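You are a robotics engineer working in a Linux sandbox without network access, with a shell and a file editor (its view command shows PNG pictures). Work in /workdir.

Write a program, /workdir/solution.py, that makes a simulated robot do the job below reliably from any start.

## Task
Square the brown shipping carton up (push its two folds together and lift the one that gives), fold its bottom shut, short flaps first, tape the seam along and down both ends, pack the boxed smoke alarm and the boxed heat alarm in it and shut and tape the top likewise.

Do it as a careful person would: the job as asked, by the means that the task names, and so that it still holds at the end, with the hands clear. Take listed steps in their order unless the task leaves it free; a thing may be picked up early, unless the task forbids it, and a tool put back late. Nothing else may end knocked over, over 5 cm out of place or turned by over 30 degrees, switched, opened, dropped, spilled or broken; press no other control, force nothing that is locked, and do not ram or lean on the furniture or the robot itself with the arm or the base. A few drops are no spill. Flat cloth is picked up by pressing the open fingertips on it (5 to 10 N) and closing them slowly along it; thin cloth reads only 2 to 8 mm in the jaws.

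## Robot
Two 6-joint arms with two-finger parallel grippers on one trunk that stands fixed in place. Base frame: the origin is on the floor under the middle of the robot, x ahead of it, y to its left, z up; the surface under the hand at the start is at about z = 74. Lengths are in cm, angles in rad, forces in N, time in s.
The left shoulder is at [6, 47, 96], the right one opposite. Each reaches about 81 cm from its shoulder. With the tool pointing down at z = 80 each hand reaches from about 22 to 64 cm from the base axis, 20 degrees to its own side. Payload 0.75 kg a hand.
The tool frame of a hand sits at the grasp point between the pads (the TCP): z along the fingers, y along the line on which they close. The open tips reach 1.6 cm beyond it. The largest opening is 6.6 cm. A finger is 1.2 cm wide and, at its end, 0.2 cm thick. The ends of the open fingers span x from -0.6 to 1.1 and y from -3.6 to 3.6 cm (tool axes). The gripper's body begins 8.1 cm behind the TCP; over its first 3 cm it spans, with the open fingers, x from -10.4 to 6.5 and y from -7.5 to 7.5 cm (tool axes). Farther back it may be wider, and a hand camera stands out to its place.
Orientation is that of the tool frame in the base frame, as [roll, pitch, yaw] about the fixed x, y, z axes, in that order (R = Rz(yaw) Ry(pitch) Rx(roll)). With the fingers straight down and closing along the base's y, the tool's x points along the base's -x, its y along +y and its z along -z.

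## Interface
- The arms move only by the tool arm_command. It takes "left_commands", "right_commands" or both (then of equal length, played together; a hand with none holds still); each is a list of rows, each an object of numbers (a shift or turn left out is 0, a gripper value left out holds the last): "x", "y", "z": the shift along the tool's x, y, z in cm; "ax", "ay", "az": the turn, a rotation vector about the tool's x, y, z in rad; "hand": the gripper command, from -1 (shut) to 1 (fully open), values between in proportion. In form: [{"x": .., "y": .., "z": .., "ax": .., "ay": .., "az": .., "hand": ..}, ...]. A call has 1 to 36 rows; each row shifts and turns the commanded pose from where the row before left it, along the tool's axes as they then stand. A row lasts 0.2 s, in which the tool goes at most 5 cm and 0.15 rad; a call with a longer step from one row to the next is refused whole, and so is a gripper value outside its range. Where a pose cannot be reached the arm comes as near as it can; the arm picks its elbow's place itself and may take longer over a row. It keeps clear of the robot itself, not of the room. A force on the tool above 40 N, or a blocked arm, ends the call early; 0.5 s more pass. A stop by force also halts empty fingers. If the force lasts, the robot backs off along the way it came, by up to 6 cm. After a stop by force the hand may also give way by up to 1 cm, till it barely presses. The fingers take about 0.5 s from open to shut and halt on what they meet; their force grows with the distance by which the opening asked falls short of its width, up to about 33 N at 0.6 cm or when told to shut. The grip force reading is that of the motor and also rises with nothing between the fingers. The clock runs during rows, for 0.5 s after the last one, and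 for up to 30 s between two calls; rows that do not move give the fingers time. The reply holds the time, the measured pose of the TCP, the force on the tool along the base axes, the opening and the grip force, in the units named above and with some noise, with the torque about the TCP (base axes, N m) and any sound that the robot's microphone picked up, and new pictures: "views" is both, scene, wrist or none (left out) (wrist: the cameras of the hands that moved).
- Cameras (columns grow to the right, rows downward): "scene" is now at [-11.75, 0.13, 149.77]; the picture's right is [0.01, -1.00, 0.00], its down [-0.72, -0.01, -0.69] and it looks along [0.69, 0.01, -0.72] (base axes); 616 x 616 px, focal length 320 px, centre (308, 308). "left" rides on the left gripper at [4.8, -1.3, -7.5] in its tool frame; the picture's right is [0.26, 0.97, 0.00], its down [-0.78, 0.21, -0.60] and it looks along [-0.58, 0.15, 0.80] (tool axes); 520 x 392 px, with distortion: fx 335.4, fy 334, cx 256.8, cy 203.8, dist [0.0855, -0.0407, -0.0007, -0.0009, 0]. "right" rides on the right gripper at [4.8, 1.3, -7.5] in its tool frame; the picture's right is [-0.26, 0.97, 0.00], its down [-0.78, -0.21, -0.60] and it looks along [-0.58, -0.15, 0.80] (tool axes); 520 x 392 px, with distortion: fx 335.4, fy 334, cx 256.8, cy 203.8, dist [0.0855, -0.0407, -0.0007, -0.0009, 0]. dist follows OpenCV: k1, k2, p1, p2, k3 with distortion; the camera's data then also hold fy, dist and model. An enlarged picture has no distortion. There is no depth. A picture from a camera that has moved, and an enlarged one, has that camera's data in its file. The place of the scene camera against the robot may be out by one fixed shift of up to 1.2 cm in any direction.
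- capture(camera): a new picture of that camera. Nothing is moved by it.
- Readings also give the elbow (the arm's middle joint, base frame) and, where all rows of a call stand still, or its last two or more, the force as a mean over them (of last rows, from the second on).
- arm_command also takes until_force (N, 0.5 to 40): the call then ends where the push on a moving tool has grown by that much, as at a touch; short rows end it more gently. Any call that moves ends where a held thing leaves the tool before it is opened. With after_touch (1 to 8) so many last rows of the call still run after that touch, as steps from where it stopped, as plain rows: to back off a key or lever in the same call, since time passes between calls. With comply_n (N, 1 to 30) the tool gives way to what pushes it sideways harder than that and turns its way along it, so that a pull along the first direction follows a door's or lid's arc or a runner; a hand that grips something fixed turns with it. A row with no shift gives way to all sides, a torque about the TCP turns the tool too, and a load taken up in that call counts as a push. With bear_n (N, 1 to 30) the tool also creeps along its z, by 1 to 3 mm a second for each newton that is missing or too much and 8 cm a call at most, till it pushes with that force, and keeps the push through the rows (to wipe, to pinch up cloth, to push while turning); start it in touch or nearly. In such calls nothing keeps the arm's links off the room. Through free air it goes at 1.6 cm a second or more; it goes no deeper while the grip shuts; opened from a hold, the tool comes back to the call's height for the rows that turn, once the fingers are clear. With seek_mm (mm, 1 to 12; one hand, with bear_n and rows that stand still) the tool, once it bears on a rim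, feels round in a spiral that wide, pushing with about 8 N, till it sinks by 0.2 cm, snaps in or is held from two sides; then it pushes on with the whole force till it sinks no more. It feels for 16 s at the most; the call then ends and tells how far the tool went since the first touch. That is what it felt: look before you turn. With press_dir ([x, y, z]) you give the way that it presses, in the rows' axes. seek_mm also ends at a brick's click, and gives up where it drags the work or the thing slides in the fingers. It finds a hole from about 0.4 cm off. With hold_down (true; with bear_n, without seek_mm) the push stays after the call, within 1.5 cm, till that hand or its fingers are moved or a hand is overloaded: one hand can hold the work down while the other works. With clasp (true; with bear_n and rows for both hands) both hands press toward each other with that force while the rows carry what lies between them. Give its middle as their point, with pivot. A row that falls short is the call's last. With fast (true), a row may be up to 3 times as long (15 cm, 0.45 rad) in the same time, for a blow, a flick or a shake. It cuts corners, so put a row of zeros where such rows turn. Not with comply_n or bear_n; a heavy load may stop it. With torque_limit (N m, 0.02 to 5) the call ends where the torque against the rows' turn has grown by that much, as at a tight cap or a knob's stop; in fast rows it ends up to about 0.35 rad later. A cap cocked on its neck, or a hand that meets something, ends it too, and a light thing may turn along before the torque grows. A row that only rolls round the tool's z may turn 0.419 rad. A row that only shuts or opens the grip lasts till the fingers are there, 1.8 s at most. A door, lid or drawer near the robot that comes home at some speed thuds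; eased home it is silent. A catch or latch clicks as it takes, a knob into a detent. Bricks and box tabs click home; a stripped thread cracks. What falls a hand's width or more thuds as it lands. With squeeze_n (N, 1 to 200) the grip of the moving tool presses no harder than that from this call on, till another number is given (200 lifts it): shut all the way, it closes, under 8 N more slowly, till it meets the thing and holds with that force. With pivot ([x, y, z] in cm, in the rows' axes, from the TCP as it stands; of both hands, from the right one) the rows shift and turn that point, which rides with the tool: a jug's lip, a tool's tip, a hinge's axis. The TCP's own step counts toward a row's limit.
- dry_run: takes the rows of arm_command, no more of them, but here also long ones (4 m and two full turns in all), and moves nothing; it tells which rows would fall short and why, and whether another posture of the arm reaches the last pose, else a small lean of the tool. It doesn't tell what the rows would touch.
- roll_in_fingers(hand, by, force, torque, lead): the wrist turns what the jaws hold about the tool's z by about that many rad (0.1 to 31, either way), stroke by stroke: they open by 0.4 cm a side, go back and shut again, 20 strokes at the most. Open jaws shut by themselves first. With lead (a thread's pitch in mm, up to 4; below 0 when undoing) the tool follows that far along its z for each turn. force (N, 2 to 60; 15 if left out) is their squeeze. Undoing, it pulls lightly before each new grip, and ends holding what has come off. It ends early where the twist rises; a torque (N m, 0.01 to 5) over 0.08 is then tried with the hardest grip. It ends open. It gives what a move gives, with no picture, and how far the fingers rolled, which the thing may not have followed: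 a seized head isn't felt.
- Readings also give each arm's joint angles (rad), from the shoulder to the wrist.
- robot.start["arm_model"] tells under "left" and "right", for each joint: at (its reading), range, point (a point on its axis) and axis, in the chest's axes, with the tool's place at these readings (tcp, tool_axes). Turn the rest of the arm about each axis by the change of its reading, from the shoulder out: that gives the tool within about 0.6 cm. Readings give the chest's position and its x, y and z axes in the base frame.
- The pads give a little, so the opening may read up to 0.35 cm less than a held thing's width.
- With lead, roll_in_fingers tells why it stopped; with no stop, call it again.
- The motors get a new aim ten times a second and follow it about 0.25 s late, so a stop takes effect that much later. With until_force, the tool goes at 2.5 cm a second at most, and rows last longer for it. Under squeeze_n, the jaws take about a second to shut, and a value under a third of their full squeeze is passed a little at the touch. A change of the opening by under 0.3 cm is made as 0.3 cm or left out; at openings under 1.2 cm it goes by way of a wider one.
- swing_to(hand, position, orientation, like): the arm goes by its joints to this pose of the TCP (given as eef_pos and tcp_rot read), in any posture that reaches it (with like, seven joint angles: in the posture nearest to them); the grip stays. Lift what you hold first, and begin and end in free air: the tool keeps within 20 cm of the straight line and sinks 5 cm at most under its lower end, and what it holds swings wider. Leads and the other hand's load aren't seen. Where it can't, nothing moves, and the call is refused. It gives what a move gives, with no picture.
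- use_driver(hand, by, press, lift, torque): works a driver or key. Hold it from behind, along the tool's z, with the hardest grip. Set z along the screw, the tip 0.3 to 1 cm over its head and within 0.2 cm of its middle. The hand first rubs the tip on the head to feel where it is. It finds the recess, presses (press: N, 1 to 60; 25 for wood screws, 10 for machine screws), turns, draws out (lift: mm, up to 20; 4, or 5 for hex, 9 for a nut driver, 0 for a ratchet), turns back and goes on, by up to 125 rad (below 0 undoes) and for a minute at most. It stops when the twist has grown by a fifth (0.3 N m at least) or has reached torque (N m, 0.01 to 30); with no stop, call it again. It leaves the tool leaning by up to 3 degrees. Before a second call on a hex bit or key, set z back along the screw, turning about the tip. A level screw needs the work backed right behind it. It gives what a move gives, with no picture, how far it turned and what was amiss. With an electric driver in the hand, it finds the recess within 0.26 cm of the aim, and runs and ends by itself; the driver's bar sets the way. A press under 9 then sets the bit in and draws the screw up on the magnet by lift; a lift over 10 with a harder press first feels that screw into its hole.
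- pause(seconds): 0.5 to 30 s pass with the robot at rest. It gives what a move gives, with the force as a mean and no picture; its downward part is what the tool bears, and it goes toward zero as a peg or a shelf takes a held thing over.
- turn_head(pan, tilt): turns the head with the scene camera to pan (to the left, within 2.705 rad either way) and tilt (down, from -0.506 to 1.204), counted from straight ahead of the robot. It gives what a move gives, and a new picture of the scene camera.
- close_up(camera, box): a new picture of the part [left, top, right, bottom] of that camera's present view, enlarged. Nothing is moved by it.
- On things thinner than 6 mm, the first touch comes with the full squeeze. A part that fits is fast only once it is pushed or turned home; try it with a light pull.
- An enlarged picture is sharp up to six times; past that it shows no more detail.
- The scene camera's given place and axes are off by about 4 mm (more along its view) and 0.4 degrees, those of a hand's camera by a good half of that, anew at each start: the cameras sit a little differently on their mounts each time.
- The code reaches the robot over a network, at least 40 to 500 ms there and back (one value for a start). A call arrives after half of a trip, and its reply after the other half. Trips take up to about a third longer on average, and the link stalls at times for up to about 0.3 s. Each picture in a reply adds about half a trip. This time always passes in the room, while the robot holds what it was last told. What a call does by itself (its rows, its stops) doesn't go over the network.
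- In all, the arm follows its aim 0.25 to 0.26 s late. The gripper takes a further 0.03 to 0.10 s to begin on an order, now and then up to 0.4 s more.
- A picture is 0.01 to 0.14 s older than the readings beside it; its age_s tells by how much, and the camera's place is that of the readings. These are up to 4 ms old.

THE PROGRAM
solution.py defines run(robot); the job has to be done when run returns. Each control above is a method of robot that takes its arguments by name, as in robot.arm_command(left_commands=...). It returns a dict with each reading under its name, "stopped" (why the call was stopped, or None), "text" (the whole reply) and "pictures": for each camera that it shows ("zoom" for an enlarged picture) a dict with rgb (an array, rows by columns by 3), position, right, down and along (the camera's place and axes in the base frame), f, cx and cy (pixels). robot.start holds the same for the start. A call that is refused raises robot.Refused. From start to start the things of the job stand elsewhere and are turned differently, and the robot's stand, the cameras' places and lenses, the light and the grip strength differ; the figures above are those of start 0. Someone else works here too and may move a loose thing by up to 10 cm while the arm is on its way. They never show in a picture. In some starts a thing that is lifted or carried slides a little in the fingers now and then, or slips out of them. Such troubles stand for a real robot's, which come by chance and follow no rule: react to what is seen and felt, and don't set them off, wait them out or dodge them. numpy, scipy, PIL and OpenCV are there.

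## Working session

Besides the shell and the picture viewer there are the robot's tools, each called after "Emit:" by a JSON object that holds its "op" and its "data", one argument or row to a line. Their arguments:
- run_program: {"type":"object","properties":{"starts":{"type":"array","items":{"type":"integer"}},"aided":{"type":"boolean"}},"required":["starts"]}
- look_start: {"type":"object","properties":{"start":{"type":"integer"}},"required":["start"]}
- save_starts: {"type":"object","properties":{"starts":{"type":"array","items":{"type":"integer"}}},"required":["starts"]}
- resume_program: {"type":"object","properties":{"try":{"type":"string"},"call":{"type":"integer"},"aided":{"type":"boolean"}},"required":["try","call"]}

Start 0 reads:
time: 0.0
left_eef_pos: [31.98, 72.35, 105.42]
left_tcp_rot: [-3.122, -0.021, -3.14]
left_force: [0.3, -0.3, -1.3]
left_ft_torque: [-0.01, -0.04, 0.01]
left_gripper_width: 6.59
left_grasp_force: 0.1
left_joint angles: [-0.771, 0.031, 0.0, 1.553, -0.002, 1.587, -0.77]
left_elbow: [10.91, 51.8, 125.8]
right_eef_pos: [31.96, -14.97, 106.25]
right_tcp_rot: [-3.131, -0.009, -3.136]
right_force: [-0.2, -0.5, -0.6]
right_ft_torque: [0.01, -0.07, -0.03]
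right_gripper_width: 6.59
right_grasp_force: 0.0
right_joint angles: [0.89, 0.192, 0.0, 1.314, 0.0, 1.649, 0.885]
right_elbow: [13.31, -38.0, 124.29]
chest position: [-0.03, -0.02, 95.99]
chest axes: [[1.0, 0.0, 0.0], [0.0, 1.0, 0.0], [0.0, 0.0, 1.0]]
head pan, tilt: [0.014, 0.808]
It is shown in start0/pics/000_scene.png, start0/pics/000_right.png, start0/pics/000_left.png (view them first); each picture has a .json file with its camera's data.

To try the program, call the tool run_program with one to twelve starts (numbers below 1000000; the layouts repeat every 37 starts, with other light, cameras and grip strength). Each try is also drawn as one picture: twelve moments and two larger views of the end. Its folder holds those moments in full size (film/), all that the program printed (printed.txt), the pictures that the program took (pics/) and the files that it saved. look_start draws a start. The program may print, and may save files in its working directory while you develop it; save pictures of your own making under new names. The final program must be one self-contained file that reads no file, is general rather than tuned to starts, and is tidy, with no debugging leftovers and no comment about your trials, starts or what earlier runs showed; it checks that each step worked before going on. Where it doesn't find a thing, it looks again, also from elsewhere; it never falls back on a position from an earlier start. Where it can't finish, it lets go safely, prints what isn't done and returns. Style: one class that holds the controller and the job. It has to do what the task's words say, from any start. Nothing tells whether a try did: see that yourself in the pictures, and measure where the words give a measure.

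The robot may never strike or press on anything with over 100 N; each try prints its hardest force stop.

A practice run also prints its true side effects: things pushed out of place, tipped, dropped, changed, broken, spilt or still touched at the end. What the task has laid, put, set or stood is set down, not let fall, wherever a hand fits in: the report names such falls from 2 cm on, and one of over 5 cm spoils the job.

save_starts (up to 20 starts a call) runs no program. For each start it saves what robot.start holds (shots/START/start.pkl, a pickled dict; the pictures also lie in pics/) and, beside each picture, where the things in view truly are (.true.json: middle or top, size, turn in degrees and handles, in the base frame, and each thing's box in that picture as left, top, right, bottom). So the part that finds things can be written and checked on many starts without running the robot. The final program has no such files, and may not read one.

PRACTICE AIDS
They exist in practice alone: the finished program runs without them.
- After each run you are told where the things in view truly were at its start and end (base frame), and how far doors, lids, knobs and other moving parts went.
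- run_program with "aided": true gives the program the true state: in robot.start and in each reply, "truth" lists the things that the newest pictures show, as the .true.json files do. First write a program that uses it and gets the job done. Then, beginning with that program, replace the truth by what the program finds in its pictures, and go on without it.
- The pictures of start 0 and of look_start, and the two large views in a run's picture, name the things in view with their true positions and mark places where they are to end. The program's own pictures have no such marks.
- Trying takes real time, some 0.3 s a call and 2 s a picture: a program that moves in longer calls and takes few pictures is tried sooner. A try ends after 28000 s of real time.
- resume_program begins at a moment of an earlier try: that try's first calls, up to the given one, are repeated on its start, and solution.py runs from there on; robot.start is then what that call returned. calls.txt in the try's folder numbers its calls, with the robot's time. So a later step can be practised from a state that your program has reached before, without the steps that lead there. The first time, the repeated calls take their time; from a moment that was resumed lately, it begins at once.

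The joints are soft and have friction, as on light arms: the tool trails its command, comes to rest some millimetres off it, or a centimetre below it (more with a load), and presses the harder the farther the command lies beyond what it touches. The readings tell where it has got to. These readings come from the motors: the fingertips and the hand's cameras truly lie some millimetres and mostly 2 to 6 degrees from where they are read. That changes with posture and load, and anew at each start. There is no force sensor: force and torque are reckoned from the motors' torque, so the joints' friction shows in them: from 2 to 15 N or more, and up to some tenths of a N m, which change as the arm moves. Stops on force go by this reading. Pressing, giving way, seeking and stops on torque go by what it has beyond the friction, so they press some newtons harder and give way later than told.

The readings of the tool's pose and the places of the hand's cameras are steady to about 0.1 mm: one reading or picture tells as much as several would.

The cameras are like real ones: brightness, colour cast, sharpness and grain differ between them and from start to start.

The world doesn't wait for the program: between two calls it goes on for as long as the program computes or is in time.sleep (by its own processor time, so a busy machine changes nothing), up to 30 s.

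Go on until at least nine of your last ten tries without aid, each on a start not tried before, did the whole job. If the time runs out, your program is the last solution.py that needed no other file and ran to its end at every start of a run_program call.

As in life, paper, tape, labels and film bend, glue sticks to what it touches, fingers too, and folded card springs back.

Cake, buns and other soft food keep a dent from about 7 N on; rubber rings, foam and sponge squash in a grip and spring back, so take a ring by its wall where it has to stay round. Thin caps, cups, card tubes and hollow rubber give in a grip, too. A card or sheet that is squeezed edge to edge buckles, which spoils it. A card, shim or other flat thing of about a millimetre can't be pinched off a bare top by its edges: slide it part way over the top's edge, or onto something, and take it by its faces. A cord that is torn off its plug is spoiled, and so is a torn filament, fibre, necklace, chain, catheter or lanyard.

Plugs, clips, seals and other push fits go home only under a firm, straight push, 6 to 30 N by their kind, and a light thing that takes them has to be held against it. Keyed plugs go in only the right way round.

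```bash
cd /workdir; ls -laR . | head -50; cat start0/pics/*.json; nproc; free -g; python3 -V; pip list 2>/dev/null
```

```text
.:
total 16
drwxr-xr-x  4 agent agent 4096 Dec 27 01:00 .
drwxr-xr-x 22 root  root  4096 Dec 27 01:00 ..
drwxr-xr-x  2 agent agent 4096 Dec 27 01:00 pics
drwxr-xr-x  3 agent agent 4096 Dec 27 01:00 start0

./pics:
total 8
drwxr-xr-x 2 agent agent 4096 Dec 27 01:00 .
drwxr-xr-x 4 agent agent 4096 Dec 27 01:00 ..

./start0:
total 12
drwxr-xr-x 3 agent agent 4096 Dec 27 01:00 .
drwxr-xr-x 4 agent agent 4096 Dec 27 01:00 ..
drwxr-xr-x 2 agent agent 4096 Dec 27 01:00 pics

./start0/pics:
total 996
drwxr-xr-x 2 agent agent   4096 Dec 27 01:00 .
drwxr-xr-x 3 agent agent   4096 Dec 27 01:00 ..
-rw-r--r-- 1 agent agent    276 Jan  1  1970 000_left.json
-rw-r--r-- 1 agent agent 243683 Jan  1  1970 000_left.png
-rw-r--r-- 1 agent agent    278 Jan  1  1970 000_right.json
-rw-r--r-- 1 agent agent 251578 Jan  1  1970 000_right.png
-rw-r--r-- 1 agent agent    193 Jan  1  1970 000_scene.json
-rw-r--r-- 1 agent agent 498605 Jan  1  1970 000_scene.png
{"position": [27.42, 71.05, 113.02], "right": [-0.2589, 0.9657, -0.0145], "down": [0.7873, 0.2198, 0.576], "along": [0.5595, 0.1377, -0.8173], "f": 335.4, "cx": 256.8, "cy": 203.8, "fy": 334.0, "dist": [0.0855, -0.0407, -0.0007, -0.0009, 0], "model": "radial", "age_s": 0.049}{"position": [27.31, -13.62, 113.76], "right": [0.251, 0.9679, -0.0142], "down": [0.7817, -0.1941, 0.5926], "along": [0.5708, -0.1598, -0.8053], "f": 335.4, "cx": 256.8, "cy": 203.8, "fy": 334.0, "dist": [0.0855, -0.0407, -0.0007, -0.0009, 0], "model": "radial", "age_s": 0.045}{"position": [-11.75, 0.13, 149.77], "right": [0.0145, -0.9999, 0.0], "down": [-0.7227, -0.0105, -0.6911], "along": [0.691, 0.01, -0.7228], "f": 320.3, "cx": 308.0, "cy":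 308.0, "age_s": 0.033}2
               total        used        free      shared  buff/cache   available
Mem:               3           0           3           0           0           3
Swap:              0           0           0
Python 3.13.15
```

View /workdir/start0/pics/000_scene.png

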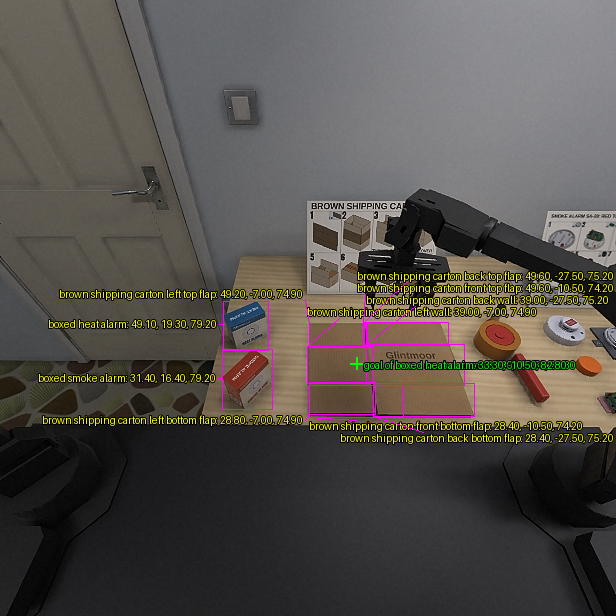

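View /workdir/start0/pics/000_right.png

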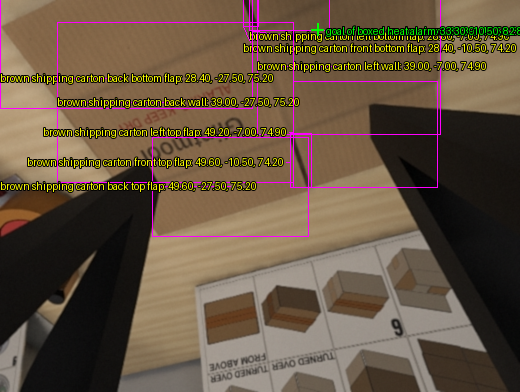

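View /workdir/start0/pics/000_left.png

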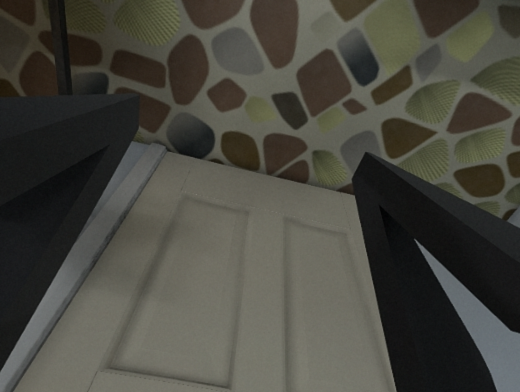

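Emit:
{"op": "save_starts", "data": {
  "starts": [0,1,2,3,4,5,6,7,8,9,10,11,12,13,14,15,16,17,18,19]
}}

```text
shots/0: start.pkl, pics/000_scene.true.json, pics/000_right.true.json, pics/000_left.true.json
shots/1: start.pkl, pics/000_scene.true.json, pics/000_right.true.json, pics/000_left.true.json
shots/2: start.pkl, pics/000_scene.true.json, pics/000_right.true.json, pics/000_left.true.json
shots/3: start.pkl, pics/000_scene.true.json, pics/000_right.true.json, pics/000_left.true.json
shots/4: start.pkl, pics/000_scene.true.json, pics/000_right.true.json, pics/000_left.true.json
shots/5: start.pkl, pics/000_scene.true.json, pics/000_right.true.json, pics/000_left.true.json
shots/6: start.pkl, pics/000_scene.true.json, pics/000_right.true.json, pics/000_left.true.json
shots/7: start.pkl, pics/000_scene.true.json, pics/000_right.true.json, pics/000_left.true.json
shots/8: start.pkl, pics/000_scene.true.json, pics/000_right.true.json, pics/000_left.true.json
shots/9: start.pkl, pics/000_scene.true.json, pics/000_right.true.json, pics/000_left.true.json
shots/10: start.pkl, pics/000_scene.true.json, pics/000_right.true.json, pics/000_left.true.json
shots/11: start.pkl, pics/000_scene.true.json, pics/000_right.true.json, pics/000_left.true.json
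shots/12: start.pkl, pics/000_scene.true.json, pics/000_right.true.json, pics/000_left.true.json
shots/13: start.pkl, pics/000_scene.true.json, pics/000_right.true.json, pics/000_left.true.json
shots/14: start.pkl, pics/000_scene.true.json, pics/000_right.true.json, pics/000_left.true.json
shots/15: start.pkl, pics/000_scene.true.json, pics/000_right.true.json, pics/000_left.true.json
shots/16: start.pkl, pics/000_scene.true.json, pics/000_right.true.json, pics/000_left.true.json
shots/17: start.pkl, pics/000_scene.true.json, pics/000_right.true.json, pics/000_left.true.json
shots/18: start.pkl, pics/000_scene.true.json, pics/000_right.true.json, pics/000_left.true.json
shots/19: start.pkl, pics/000_scene.true.json, pics/000_right.true.json, pics/000_left.true.json
```

Emit:
{"op": "look_start", "data": {
  "start": 1
}}

```text
time: 0.0
left_eef_pos: [30.77, 17.46, 109.27]
left_tcp_rot: [3.129, -0.009, 3.14]
left_force: [0.5, 0.5, 0.5]
left_ft_torque: [0.05, 0.01, 0.01]
left_gripper_width: 6.61
left_grasp_force: 0.0
left_joint angles: [0.873, 0.108, 0.0, 1.328, 0.0, 1.721, 0.871]
left_elbow: [11.91, 40.01, 125.2]
right_eef_pos: [33.99, -9.3, 101.05]
right_tcp_rot: [-3.128, -0.009, -3.136]
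right_force: [0.4, 0.3, -0.1]
right_ft_torque: [0.01, 0.03, -0.02]
right_gripper_width: 6.61
right_grasp_force: 0.1
right_joint angles: [0.932, 0.403, 0.0, 1.175, -0.002, 1.58, 0.927]
right_elbow: [16.28, -33.08, 121.2]
chest position: [-0.01, -0.01, 96.0]
chest axes: [[1.0, 0.0004, 0.0], [-0.0004, 1.0, 0.0], [0.0, 0.0, 1.0]]
head pan, tilt: [0.147, 0.976]
pictures: runs/002_start1/pics/000_scene.png, runs/002_start1/pics/000_right.png, runs/002_start1/pics/000_left.png
```

```bash
cd /workdir; ls -R shots/0 runs; cat shots/0/pics/000_scene.true.json; echo; python3 -c "
import pickle
d=pickle.load(open('shots/0/start.pkl','rb'))
for k,v in d.items():
    if k=='pictures':
        for c,p in v.items(): print(c,{a:(b if a!='rgb' else b.shape) for a,b in p.items()})
    else: print(k,repr(v))
"; python3 -c "import numpy, scipy, cv2, PIL; print(numpy.__version__, scipy.__version__, cv2.__version__, PIL.__version__)"; python3 -c "import matplotlib" ; python3 -c "import mujoco"
```

```text
runs:
002_start1

runs/002_start1:
pics

runs/002_start1/pics:
000_left.json
000_left.png
000_right.json
000_right.png
000_scene.json
000_scene.png

shots/0:
pics
start.pkl

shots/0/pics:
000_left.json
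000_left.png
000_left.true.json
000_right.json
000_right.png
000_right.true.json
000_scene.json
000_scene.png
000_scene.true.json
{"time_s": 0.0, "things": [{"name": "boxed smoke alarm", "centre": [31.4, 16.4, 79.2], "size": [10.4, 5.2, 10.4], "yaw": 143.0, "tilt": 0, "foot_top_z": [74.0, 84.4], "box": [222, 349, 272, 409]}, {"name": "brown shipping carton inside", "top": [33.3, -10.5, 82.8], "size": [22.8, 15.8], "yaw": -90.0}, {"name": "boxed heat alarm", "centre": [49.1, 19.3, 79.2], "size": [10.4, 5.2, 10.4], "yaw": 123.0, "tilt": 0, "foot_top_z": [74.0, 84.4], "box": [223, 301, 268, 350]}, {"name": "brown shipping carton left bottom flap", "centre": [28.8, -7.0, 74.9], "handles": [[25.3, -9.7, 75.0]], "moves": "turns", "axis": [0.0, -1.0, 0.03], "pivot": [33.1, -7.0, 74.9], "now": 0.0, "shut_open": [90.0, 0.0], "box": [309, 382, 375, 414]}, {"name": "brown shipping carton front bottom flap", "centre": [28.4, -10.5, 74.2], "handles": [[24.9, -6.6, 74.2]], "moves": "turns", "axis": [0.0, 1.0, 0.0], "pivot": [32.7, -10.5, 74.2], "now": 0.0, "shut_open": [90.0, 0.0], "box": [309, 385, 403, 417]}, {"name": "brown shipping carton left wall", "centre": [39.0, -7.0, 74.9], "moves": "turns", "axis": [-1.0, 0.0, 0.0], "pivot": [39.0, -15.5, 75.0], "now": 2.0, "shut_open": [90.0, 0.0], "box": [307, 346, 372, 383]}, {"name": "brown shipping carton back bottom flap", "centre": [28.4, -27.5, 75.2], "handles": [[24.9, -31.4, 75.2]], "moves": "turns", "axis": [0.0, -1.0, 0.0], "pivot": [32.7, -27.5, 75.2], "now": 0.0, "shut_open": [90.0, 0.0], "box": [373, 383, 474, 416]}, {"name": "brown shipping carton back wall", "centre": [39.0, -27.5, 75.2], "moves": "turns", "axis": [-1.0, 0.0, 0.0], "pivot": [39.0, -39.5, 75.0], "now": 178.0, "shut_open": [90.0, 0.0], "box": [366, 344, 464,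 385]}, {"name": "brown shipping carton left top flap", "centre": [49.2, -7.0, 74.9], "handles": [[52.7, -7.0, 74.9]], "moves": "turns", "axis": [0.0, 1.0, -0.03], "pivot": [44.9, -7.0, 74.9], "now": 0.0, "shut_open": [90.0, 0.0], "box": [309, 323, 366, 347]}, {"name": "brown shipping carton front top flap", "centre": [49.6, -10.5, 74.2], "handles": [[53.1, -10.5, 74.2]], "moves": "turns", "axis": [0.0, -1.0, 0.0], "pivot": [45.3, -10.5, 74.2], "now": 0.0, "shut_open": [90.0, 0.0], "box": [363, 324, 367, 345]}, {"name": "brown shipping carton back top flap", "centre": [49.6, -27.5, 75.2], "handles": [[53.1, -27.5, 75.2]], "moves": "turns", "axis": [0.0, 1.0, 0.0], "pivot": [45.3, -27.5, 75.2], "now": 0.0, "shut_open": [90.0, 0.0], "box": [364, 322, 448, 345]}]}
stopped None
text 'time: 0.0\nleft_eef_pos: [31.98, 72.35, 105.42]\nleft_tcp_rot: [-3.122, -0.021, -3.14]\nleft_force: [0.3, -0.3, -1.3]\nleft_ft_torque: [-0.01, -0.04, 0.01]\nleft_gripper_width: 6.59\nleft_grasp_force: 0.1\nleft_joint angles: [-0.771, 0.031, 0.0, 1.553, -0.002, 1.587, -0.77]\nleft_elbow: [10.91, 51.8, 125.8]\nright_eef_pos: [31.96, -14.97, 106.25]\nright_tcp_rot: [-3.131, -0.009, -3.136]\nright_force: [-0.2, -0.5, -0.6]\nright_ft_torque: [0.01, -0.07, -0.03]\nright_gripper_width: 6.59\nright_grasp_force: 0.0\nright_joint angles: [0.89, 0.192, 0.0, 1.314, 0.0, 1.649, 0.885]\nright_elbow: [13.31, -38.0, 124.29]\nchest position: [-0.03, -0.02, 95.99]\nchest axes: [[1.0, 0.0, 0.0], [0.0, 1.0, 0.0], [0.0, 0.0, 1.0]]\nhead pan, tilt: [0.014, 0.808]'
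time 0.0
left_eef_pos [31.98, 72.35, 105.42]
left_tcp_rot [-3.122, -0.021, -3.14]
left_force [0.3, -0.3, -1.3]
left_ft_torque [-0.01, -0.04, 0.01]
left_gripper_width 6.59
left_grasp_force 0.1
left_joint angles [-0.771, 0.031, 0.0, 1.553, -0.002, 1.587, -0.77]
left_elbow [10.91, 51.8, 125.8]
right_eef_pos [31.96, -14.97, 106.25]
right_tcp_rot [-3.131, -0.009, -3.136]
right_force [-0.2, -0.5, -0.6]
right_ft_torque [0.01, -0.07, -0.03]
right_gripper_width 6.59
right_grasp_force 0.0
right_joint angles [0.89, 0.192, 0.0, 1.314, 0.0, 1.649, 0.885]
right_elbow [13.31, -38.0, 124.29]
chest position [-0.03, -0.02, 95.99]
chest axes [[1.0, 0.0, 0.0], [0.0, 1.0, 0.0], [0.0, 0.0, 1.0]]
head pan, tilt [0.014, 0.808]
scene {'position': array([-1.1750e+01,  1.3000e-01,  1.4977e+02]), 'right': array([ 0.0145, -0.9999,  0.    ]), 'down': array([-0.7227, -0.0105, -0.6911]), 'along': array([ 0.691 ,  0.01  , -0.7228]), 'f': 320.3, 'cx': 308.0, 'cy': 308.0, 'age_s': 0.033, 'rgb': (616, 616, 3)}
right {'position': array([ 27.31, -13.62, 113.76]), 'right': array([ 0.251 ,  0.9679, -0.0142]), 'down': array([ 0.7817, -0.1941,  0.5926]), 'along': array([ 0.5708, -0.1598, -0.8053]), 'f': 335.4, 'cx': 256.8, 'cy': 203.8, 'fy': 334.0, 'dist': array([ 0.0855, -0.0407, -0.0007, -0.0009,  0.    ]), 'model': 'radial', 'age_s': 0.045, 'rgb': (392, 520, 3)}
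left {'position': array([ 27.42,  71.05, 113.02]), 'right': array([-0.2589,  0.9657, -0.0145]), 'down': array([0.7873, 0.2198, 0.576 ]), 'along': array([ 0.5595,  0.1377, -0.8173]), 'f': 335.4, 'cx': 256.8, 'cy': 203.8, 'fy': 334.0, 'dist': array([ 0.0855, -0.0407, -0.0007, -0.0009,  0.    ]), 'model': 'radial', 'age_s': 0.049, 'rgb': (392, 520, 3)}
arm_model {'left': {'at': [-0.77144, 0.03107, 0.0, 1.55282, -0.0014, 1.58685, -0.76986], 'range': [[-3.05433, 3.05433], [-1.81514, 1.22173], [0.0, 0.0], [0.03491, 3.10669], [-3.05433, 3.05433], [-1.8326, 2.19911], [-3.05433, 3.05433]], 'point': [[6.0, 47.0, -4.8], [6.0, 47.0, 0.0], [6.0, 47.0, 0.0], [10.93, 51.8, 29.8], [25.27, 65.74, 29.54], [32.44, 72.71, 29.41], [32.21, 72.51, 18.94]], 'axis': [[0.0, 0.0, -1.0], [-0.6972, 0.7169, 0.0], [0.0, 0.0, 0.0], [-0.6972, 0.7169, 0.0], [-0.7168, -0.6972, 0.0131], [-0.6972, 0.7169, 0.0013], [0.0218, 0.0193, 0.9996]], 'slides': [False, False, False, False, False, False, False], 'tcp': [32.01, 72.33, 9.44], 'tool_axes': [[-0.9998, -0.0022, 0.021], [-0.0026, 0.9998, -0.0193], [-0.021, -0.0193, -0.9996]]}, 'right': {'at': [0.88977, 0.19199, 0.0, 1.31511, 0.0, 1.64899, 0.88436], 'range': [[-3.05433, 3.05433], [-1.81514, 1.22173], [0.0, 0.0], [0.03491, 3.10669], [-3.05433, 3.05433], [-1.8326, 2.19911], [-3.05433, 3.05433]], 'point': [[6.0, -47.0, -4.81], [6.0, -47.0, 0.0], [6.0, -47.0, 0.0], [13.28, -38.01, 28.31], [25.85, -22.5, 29.59], [32.13, -14.75, 30.22], [32.04, -14.86, 19.75]], 'axis': [[0.0, 0.0, 1.0], [-0.777, 0.6296, 0.0], [0.0, 0.0, 0.0], [-0.777, 0.6296, 0.0], [0.6283, 0.7754, 0.0637], [-0.777, 0.6296, 0.0001], [-0.0091, -0.0112, -0.9999]], 'slides': [False, False, False, False, False, False, False], 'tcp': [31.96, -14.97, 10.25], 'tool_axes': [[-1.0, -0.0046, 0.0084], [-0.0047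, 0.9999, -0.0111], [-0.0083, -0.0111, -0.9999]]}}
2.3.5 1.16.1 4.12.0 12.3.0Traceback (most recent call last):
  File "<string>", line 1, in <module>
    import matplotlib
ModuleNotFoundError: No module named 'matplotlib'
```

View /workdir/runs/002_start1/pics/000_scene.png

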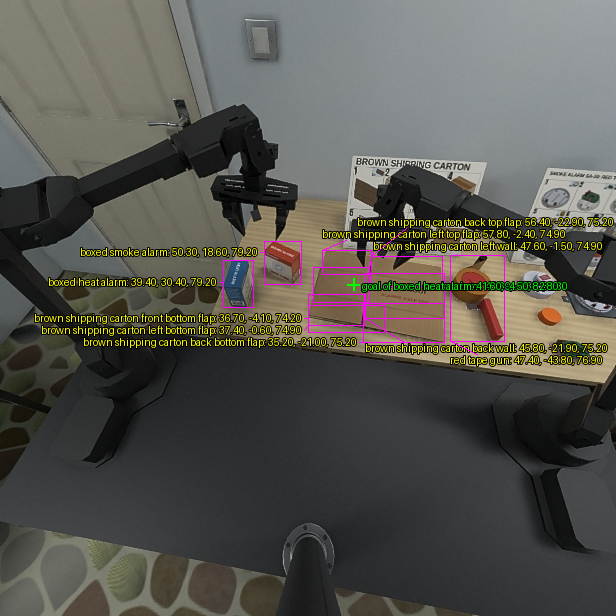

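Emit:
{"op": "save_starts", "data": {
  "starts": [20,21,22,23,24,25,26,27,28,29,30,31,32,33,34,35,36]
}}

```text
shots/20: start.pkl, pics/000_scene.true.json, pics/000_right.true.json, pics/000_left.true.json
shots/21: start.pkl, pics/000_scene.true.json, pics/000_right.true.json, pics/000_left.true.json
shots/22: start.pkl, pics/000_scene.true.json, pics/000_right.true.json, pics/000_left.true.json
shots/23: start.pkl, pics/000_scene.true.json, pics/000_right.true.json, pics/000_left.true.json
shots/24: start.pkl, pics/000_scene.true.json, pics/000_right.true.json, pics/000_left.true.json
shots/25: start.pkl, pics/000_scene.true.json, pics/000_right.true.json, pics/000_left.true.json
shots/26: start.pkl, pics/000_scene.true.json, pics/000_right.true.json, pics/000_left.true.json
shots/27: start.pkl, pics/000_scene.true.json, pics/000_right.true.json, pics/000_left.true.json
shots/28: start.pkl, pics/000_scene.true.json, pics/000_right.true.json, pics/000_left.true.json
shots/29: start.pkl, pics/000_scene.true.json, pics/000_right.true.json, pics/000_left.true.json
shots/30: start.pkl, pics/000_scene.true.json, pics/000_right.true.json, pics/000_left.true.json
shots/31: start.pkl, pics/000_scene.true.json, pics/000_right.true.json, pics/000_left.true.json
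shots/32: start.pkl, pics/000_scene.true.json, pics/000_right.true.json, pics/000_left.true.json
shots/33: start.pkl, pics/000_scene.true.json, pics/000_right.true.json, pics/000_left.true.json
shots/34: start.pkl, pics/000_scene.true.json, pics/000_right.true.json, pics/000_left.true.json
shots/35: start.pkl, pics/000_scene.true.json, pics/000_right.true.json, pics/000_left.true.json
shots/36: start.pkl, pics/000_scene.true.json, pics/000_right.true.json, pics/000_left.true.json
```

```bash
cd /workdir; cat > tab.py <<'E'
import json,pickle,glob
for s in range(37):
    T={}
    for f in glob.glob(f'shots/{s}/pics/*.true.json'):
        for t in json.load(open(f))['things']: T[t['name'].replace('brown shipping carton ','')]=t
    d=pickle.load(open(f'shots/{s}/start.pkl','rb'))
    def g(n,k):
        return T[n].get(k) if n in T else None
    print(s,'in',g('inside','top'),g('inside','size'),g('inside','yaw'),'| smoke',g('boxed smoke alarm','centre'),g('boxed smoke alarm','yaw'),'| heat',g('boxed heat alarm','centre'),g('boxed heat alarm','yaw'),'| gun',g('red tape gun','centre'),g('red tape gun','yaw'))
    if s==1: print(T['red tape gun'])
    if s==0: names=set()
    names|=set(T)
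print(names)
E
python3 tab.py
```

```text
0 in [33.3, -10.5, 82.8] [22.8, 15.8] -90.0 | smoke [31.4, 16.4, 79.2] 143.0 | heat [49.1, 19.3, 79.2] 123.0 | gun None None
1 in [41.6, -4.5, 82.8] [22.8, 15.8] -95.0 | smoke [50.3, 18.6, 79.2] -113.0 | heat [39.4, 30.4, 79.2] -177.0 | gun [47.4, -43.8, 76.9] 5.0
{'name': 'red tape gun', 'centre': [47.4, -43.8, 76.9], 'size': [30.7, 12.5, 5.8], 'yaw': 5.0, 'tilt': 0, 'foot_top_z': [74.0, 79.8], 'handles': [[38.2, -46.3, 76.9]]}
2 in [35.3, -12.4, 82.8] [22.8, 15.8] -94.0 | smoke [37.1, 12.1, 79.2] 104.0 | heat [48.4, 7.0, 79.2] 112.0 | gun None None
3 in [33.9, -12.7, 82.8] [22.8, 15.8] -80.0 | smoke [28.8, 9.6, 79.2] -124.0 | heat [42.1, 13.9, 79.2] -58.0 | gun None None
4 in [38.3, -15.5, 82.8] [22.8, 15.8] -90.0 | smoke [33.6, 9.0, 79.2] 22.0 | heat [51.7, 17.3, 79.2] 49.0 | gun None None
5 in [29.3, -26.7, 82.8] [22.8, 15.8] -62.0 | smoke [30.8, 4.6, 79.2] 70.0 | heat [48.6, 4.4, 79.2] 162.0 | gun [42.4, -63.8, 76.9] 5.0
6 in [30.9, -10.6, 82.8] [22.8, 15.8] -82.0 | smoke [34.6, 13.0, 79.2] -4.0 | heat [49.8, 16.8, 79.2] -153.0 | gun [42.4, -53.8, 76.9] 5.0
7 in [40.7, -9.5, 82.8] [22.8, 15.8] -88.0 | smoke [32.0, 12.8, 79.2] -106.0 | heat [59.5, 14.0, 79.2] -62.0 | gun None None
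8 in [37.4, -11.1, 82.8] [22.8, 15.8] -87.0 | smoke [37.8, 15.8, 79.2] 49.0 | heat [59.3, 13.3, 79.2] 152.0 | gun None None
9 in [40.4, -8.9, 82.8] [22.8, 15.8] -98.0 | smoke [32.3, 16.8, 79.2] -132.0 | heat [53.5, 13.1, 79.2] -31.0 | gun None None
10 in [35.1, -12.5, 82.8] [22.8, 15.8] -91.0 | smoke [45.8, 6.5, 79.2] -18.0 | heat [57.1, 18.6, 79.2] 166.0 | gun [47.4, -53.8, 76.9] 5.0
11 in [30.7, -11.9, 82.8] [22.8, 15.8] -80.0 | smoke [34.7, 11.5, 79.2] 169.0 | heat [53.6, 9.1, 79.2] 33.0 | gun [47.4, -53.8, 76.9] 5.0
12 in [32.7, -3.1, 82.8] [22.8, 15.8] -72.0 | smoke [32.3, 28.4, 79.2] 97.0 | heat [46.7, 20.5, 79.2] 4.0 | gun None None
13 in [35.4, -8.9, 82.8] [22.8, 15.8] -70.0 | smoke [39.9, 18.9, 79.2] -73.0 | heat [56.1, 23.4, 79.2] 140.0 | gun [42.4, -43.8, 76.9] 5.0
14 in [41.7, -20.9, 82.8] [22.8, 15.8] -114.0 | smoke [47.3, -0.1, 79.2] 152.0 | heat [54.2, 11.0, 79.2] 1.0 | gun None None
15 in [36.5, -13.0, 82.8] [22.8, 15.8] -95.0 | smoke [35.0, 18.5, 79.2] -89.0 | heat [52.0, 17.8, 79.2] -13.0 | gun None None
16 in [25.5, -22.0, 82.8] [22.8, 15.8] -83.0 | smoke [31.4, 2.4, 79.2] -2.0 | heat [49.2, 7.4, 79.2] -175.0 | gun None None
17 in [32.5, -16.3, 82.8] [22.8, 15.8] -77.0 | smoke [39.9, 11.8, 79.2] 75.0 | heat [52.1, 14.0, 79.2] -132.0 | gun None None
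18 in [38.3, -5.5, 82.8] [22.8, 15.8] -90.0 | smoke [48.3, 14.7, 79.2] -145.0 | heat [48.6, 25.2, 79.2] 161.0 | gun None None
19 in [33.9, -9.4, 82.8] [22.8, 15.8] -92.0 | smoke [38.1, 12.5, 79.2] 178.0 | heat [60.7, 11.9, 79.2] 23.0 | gun None None
20 in [40.2, -20.3, 82.8] [22.8, 15.8] -98.0 | smoke [39.4, 6.1, 79.2] 48.0 | heat [57.9, 4.8, 79.2] 152.0 | gun None None
21 in [34.4, -7.6, 82.8] [22.8, 15.8] -78.0 | smoke [36.4, 11.9, 79.2] 14.0 | heat [54.9, 16.3, 79.2] 180.0 | gun None None
22 in [41.6, -10.0, 82.8] [22.8, 15.8] -90.0 | smoke [32.7, 12.4, 79.2] 73.0 | heat [47.5, 12.1, 79.2] 43.0 | gun None None
23 in [34.7, -17.2, 82.8] [22.8, 15.8] -73.0 | smoke [34.6, 9.2, 79.2] 108.0 | heat [55.4, 6.4, 79.2] -167.0 | gun None None
24 in [32.8, -12.1, 82.8] [22.8, 15.8] -91.0 | smoke [37.6, 9.0, 79.2] -17.0 | heat [60.8, 3.9, 79.2] 156.0 | gun [47.4, -58.8, 76.9] 5.0
25 in [28.4, -13.1, 82.8] [22.8, 15.8] -92.0 | smoke [30.5, 14.9, 79.2] 122.0 | heat [49.0, 9.8, 79.2] 40.0 | gun [42.4, -53.8, 76.9] 5.0
26 in [38.1, -9.5, 82.8] [22.8, 15.8] -79.0 | smoke [41.7, 24.9, 79.2] -30.0 | heat [52.4, 12.9, 79.2] 33.0 | gun None None
27 in [30.2, -17.9, 82.8] [22.8, 15.8] -86.0 | smoke [35.4, 9.4, 79.2] 143.0 | heat [50.2, 5.0, 79.2] -54.0 | gun None None
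28 in [32.4, -8.7, 82.8] [22.8, 15.8] -94.0 | smoke [32.9, 25.1, 79.2] -140.0 | heat [43.8, 10.5, 79.2] -11.0 | gun None None
29 in [42.6, -24.1, 82.8] [22.8, 15.8] -99.0 | smoke [38.9, -0.7, 79.2] -50.0 | heat [51.5, -4.8, 79.2] 87.0 | gun [47.4, -63.8, 76.9] 5.0
30 in [31.9, -15.9, 82.8] [22.8, 15.8] -100.0 | smoke [32.8, 5.4, 79.2] 35.0 | heat [43.5, 8.8, 79.2] 91.0 | gun [42.4, -58.8, 76.9] 5.0
31 in [33.3, -5.5, 82.8] [22.8, 15.8] -90.0 | smoke [32.1, 23.0, 79.2] -50.0 | heat [49.2, 20.3, 79.2] 155.0 | gun None None
32 in [33.0, -14.2, 82.8] [22.8, 15.8] -93.0 | smoke [32.1, 10.6, 79.2] -107.0 | heat [51.2, 16.9, 79.2] 48.0 | gun [42.4, -53.8, 76.9] 5.0
33 in [33.3, -10.5, 82.8] [22.8, 15.8] -90.0 | smoke [56.2, 16.9, 79.2] 121.0 | heat [31.6, 8.6, 79.2] -70.0 | gun None None
34 in [31.8, -25.2, 82.8] [22.8, 15.8] -71.0 | smoke [36.0, 7.2, 79.2] 104.0 | heat [47.0, 4.3, 79.2] -91.0 | gun None None
35 in [38.1, -6.9, 82.8] [22.8, 15.8] -118.0 | smoke [51.1, 11.1, 79.2] 46.0 | heat [39.3, 25.1, 79.2] -82.0 | gun None None
36 in [35.7, -3.8, 82.8] [22.8, 15.8] -81.0 | smoke [34.7, 19.5, 79.2] 150.0 | heat [57.3, 16.9, 79.2] 160.0 | gun None None
{'back top flap', 'back bottom flap', 'left wall', 'boxed smoke alarm', 'left top flap', 'red tape gun', 'front top flap', 'front bottom flap', 'carton leaflet', 'brown shipping carton', 'left bottom flap', 'back wall', 'boxed heat alarm', 'inside'}
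```

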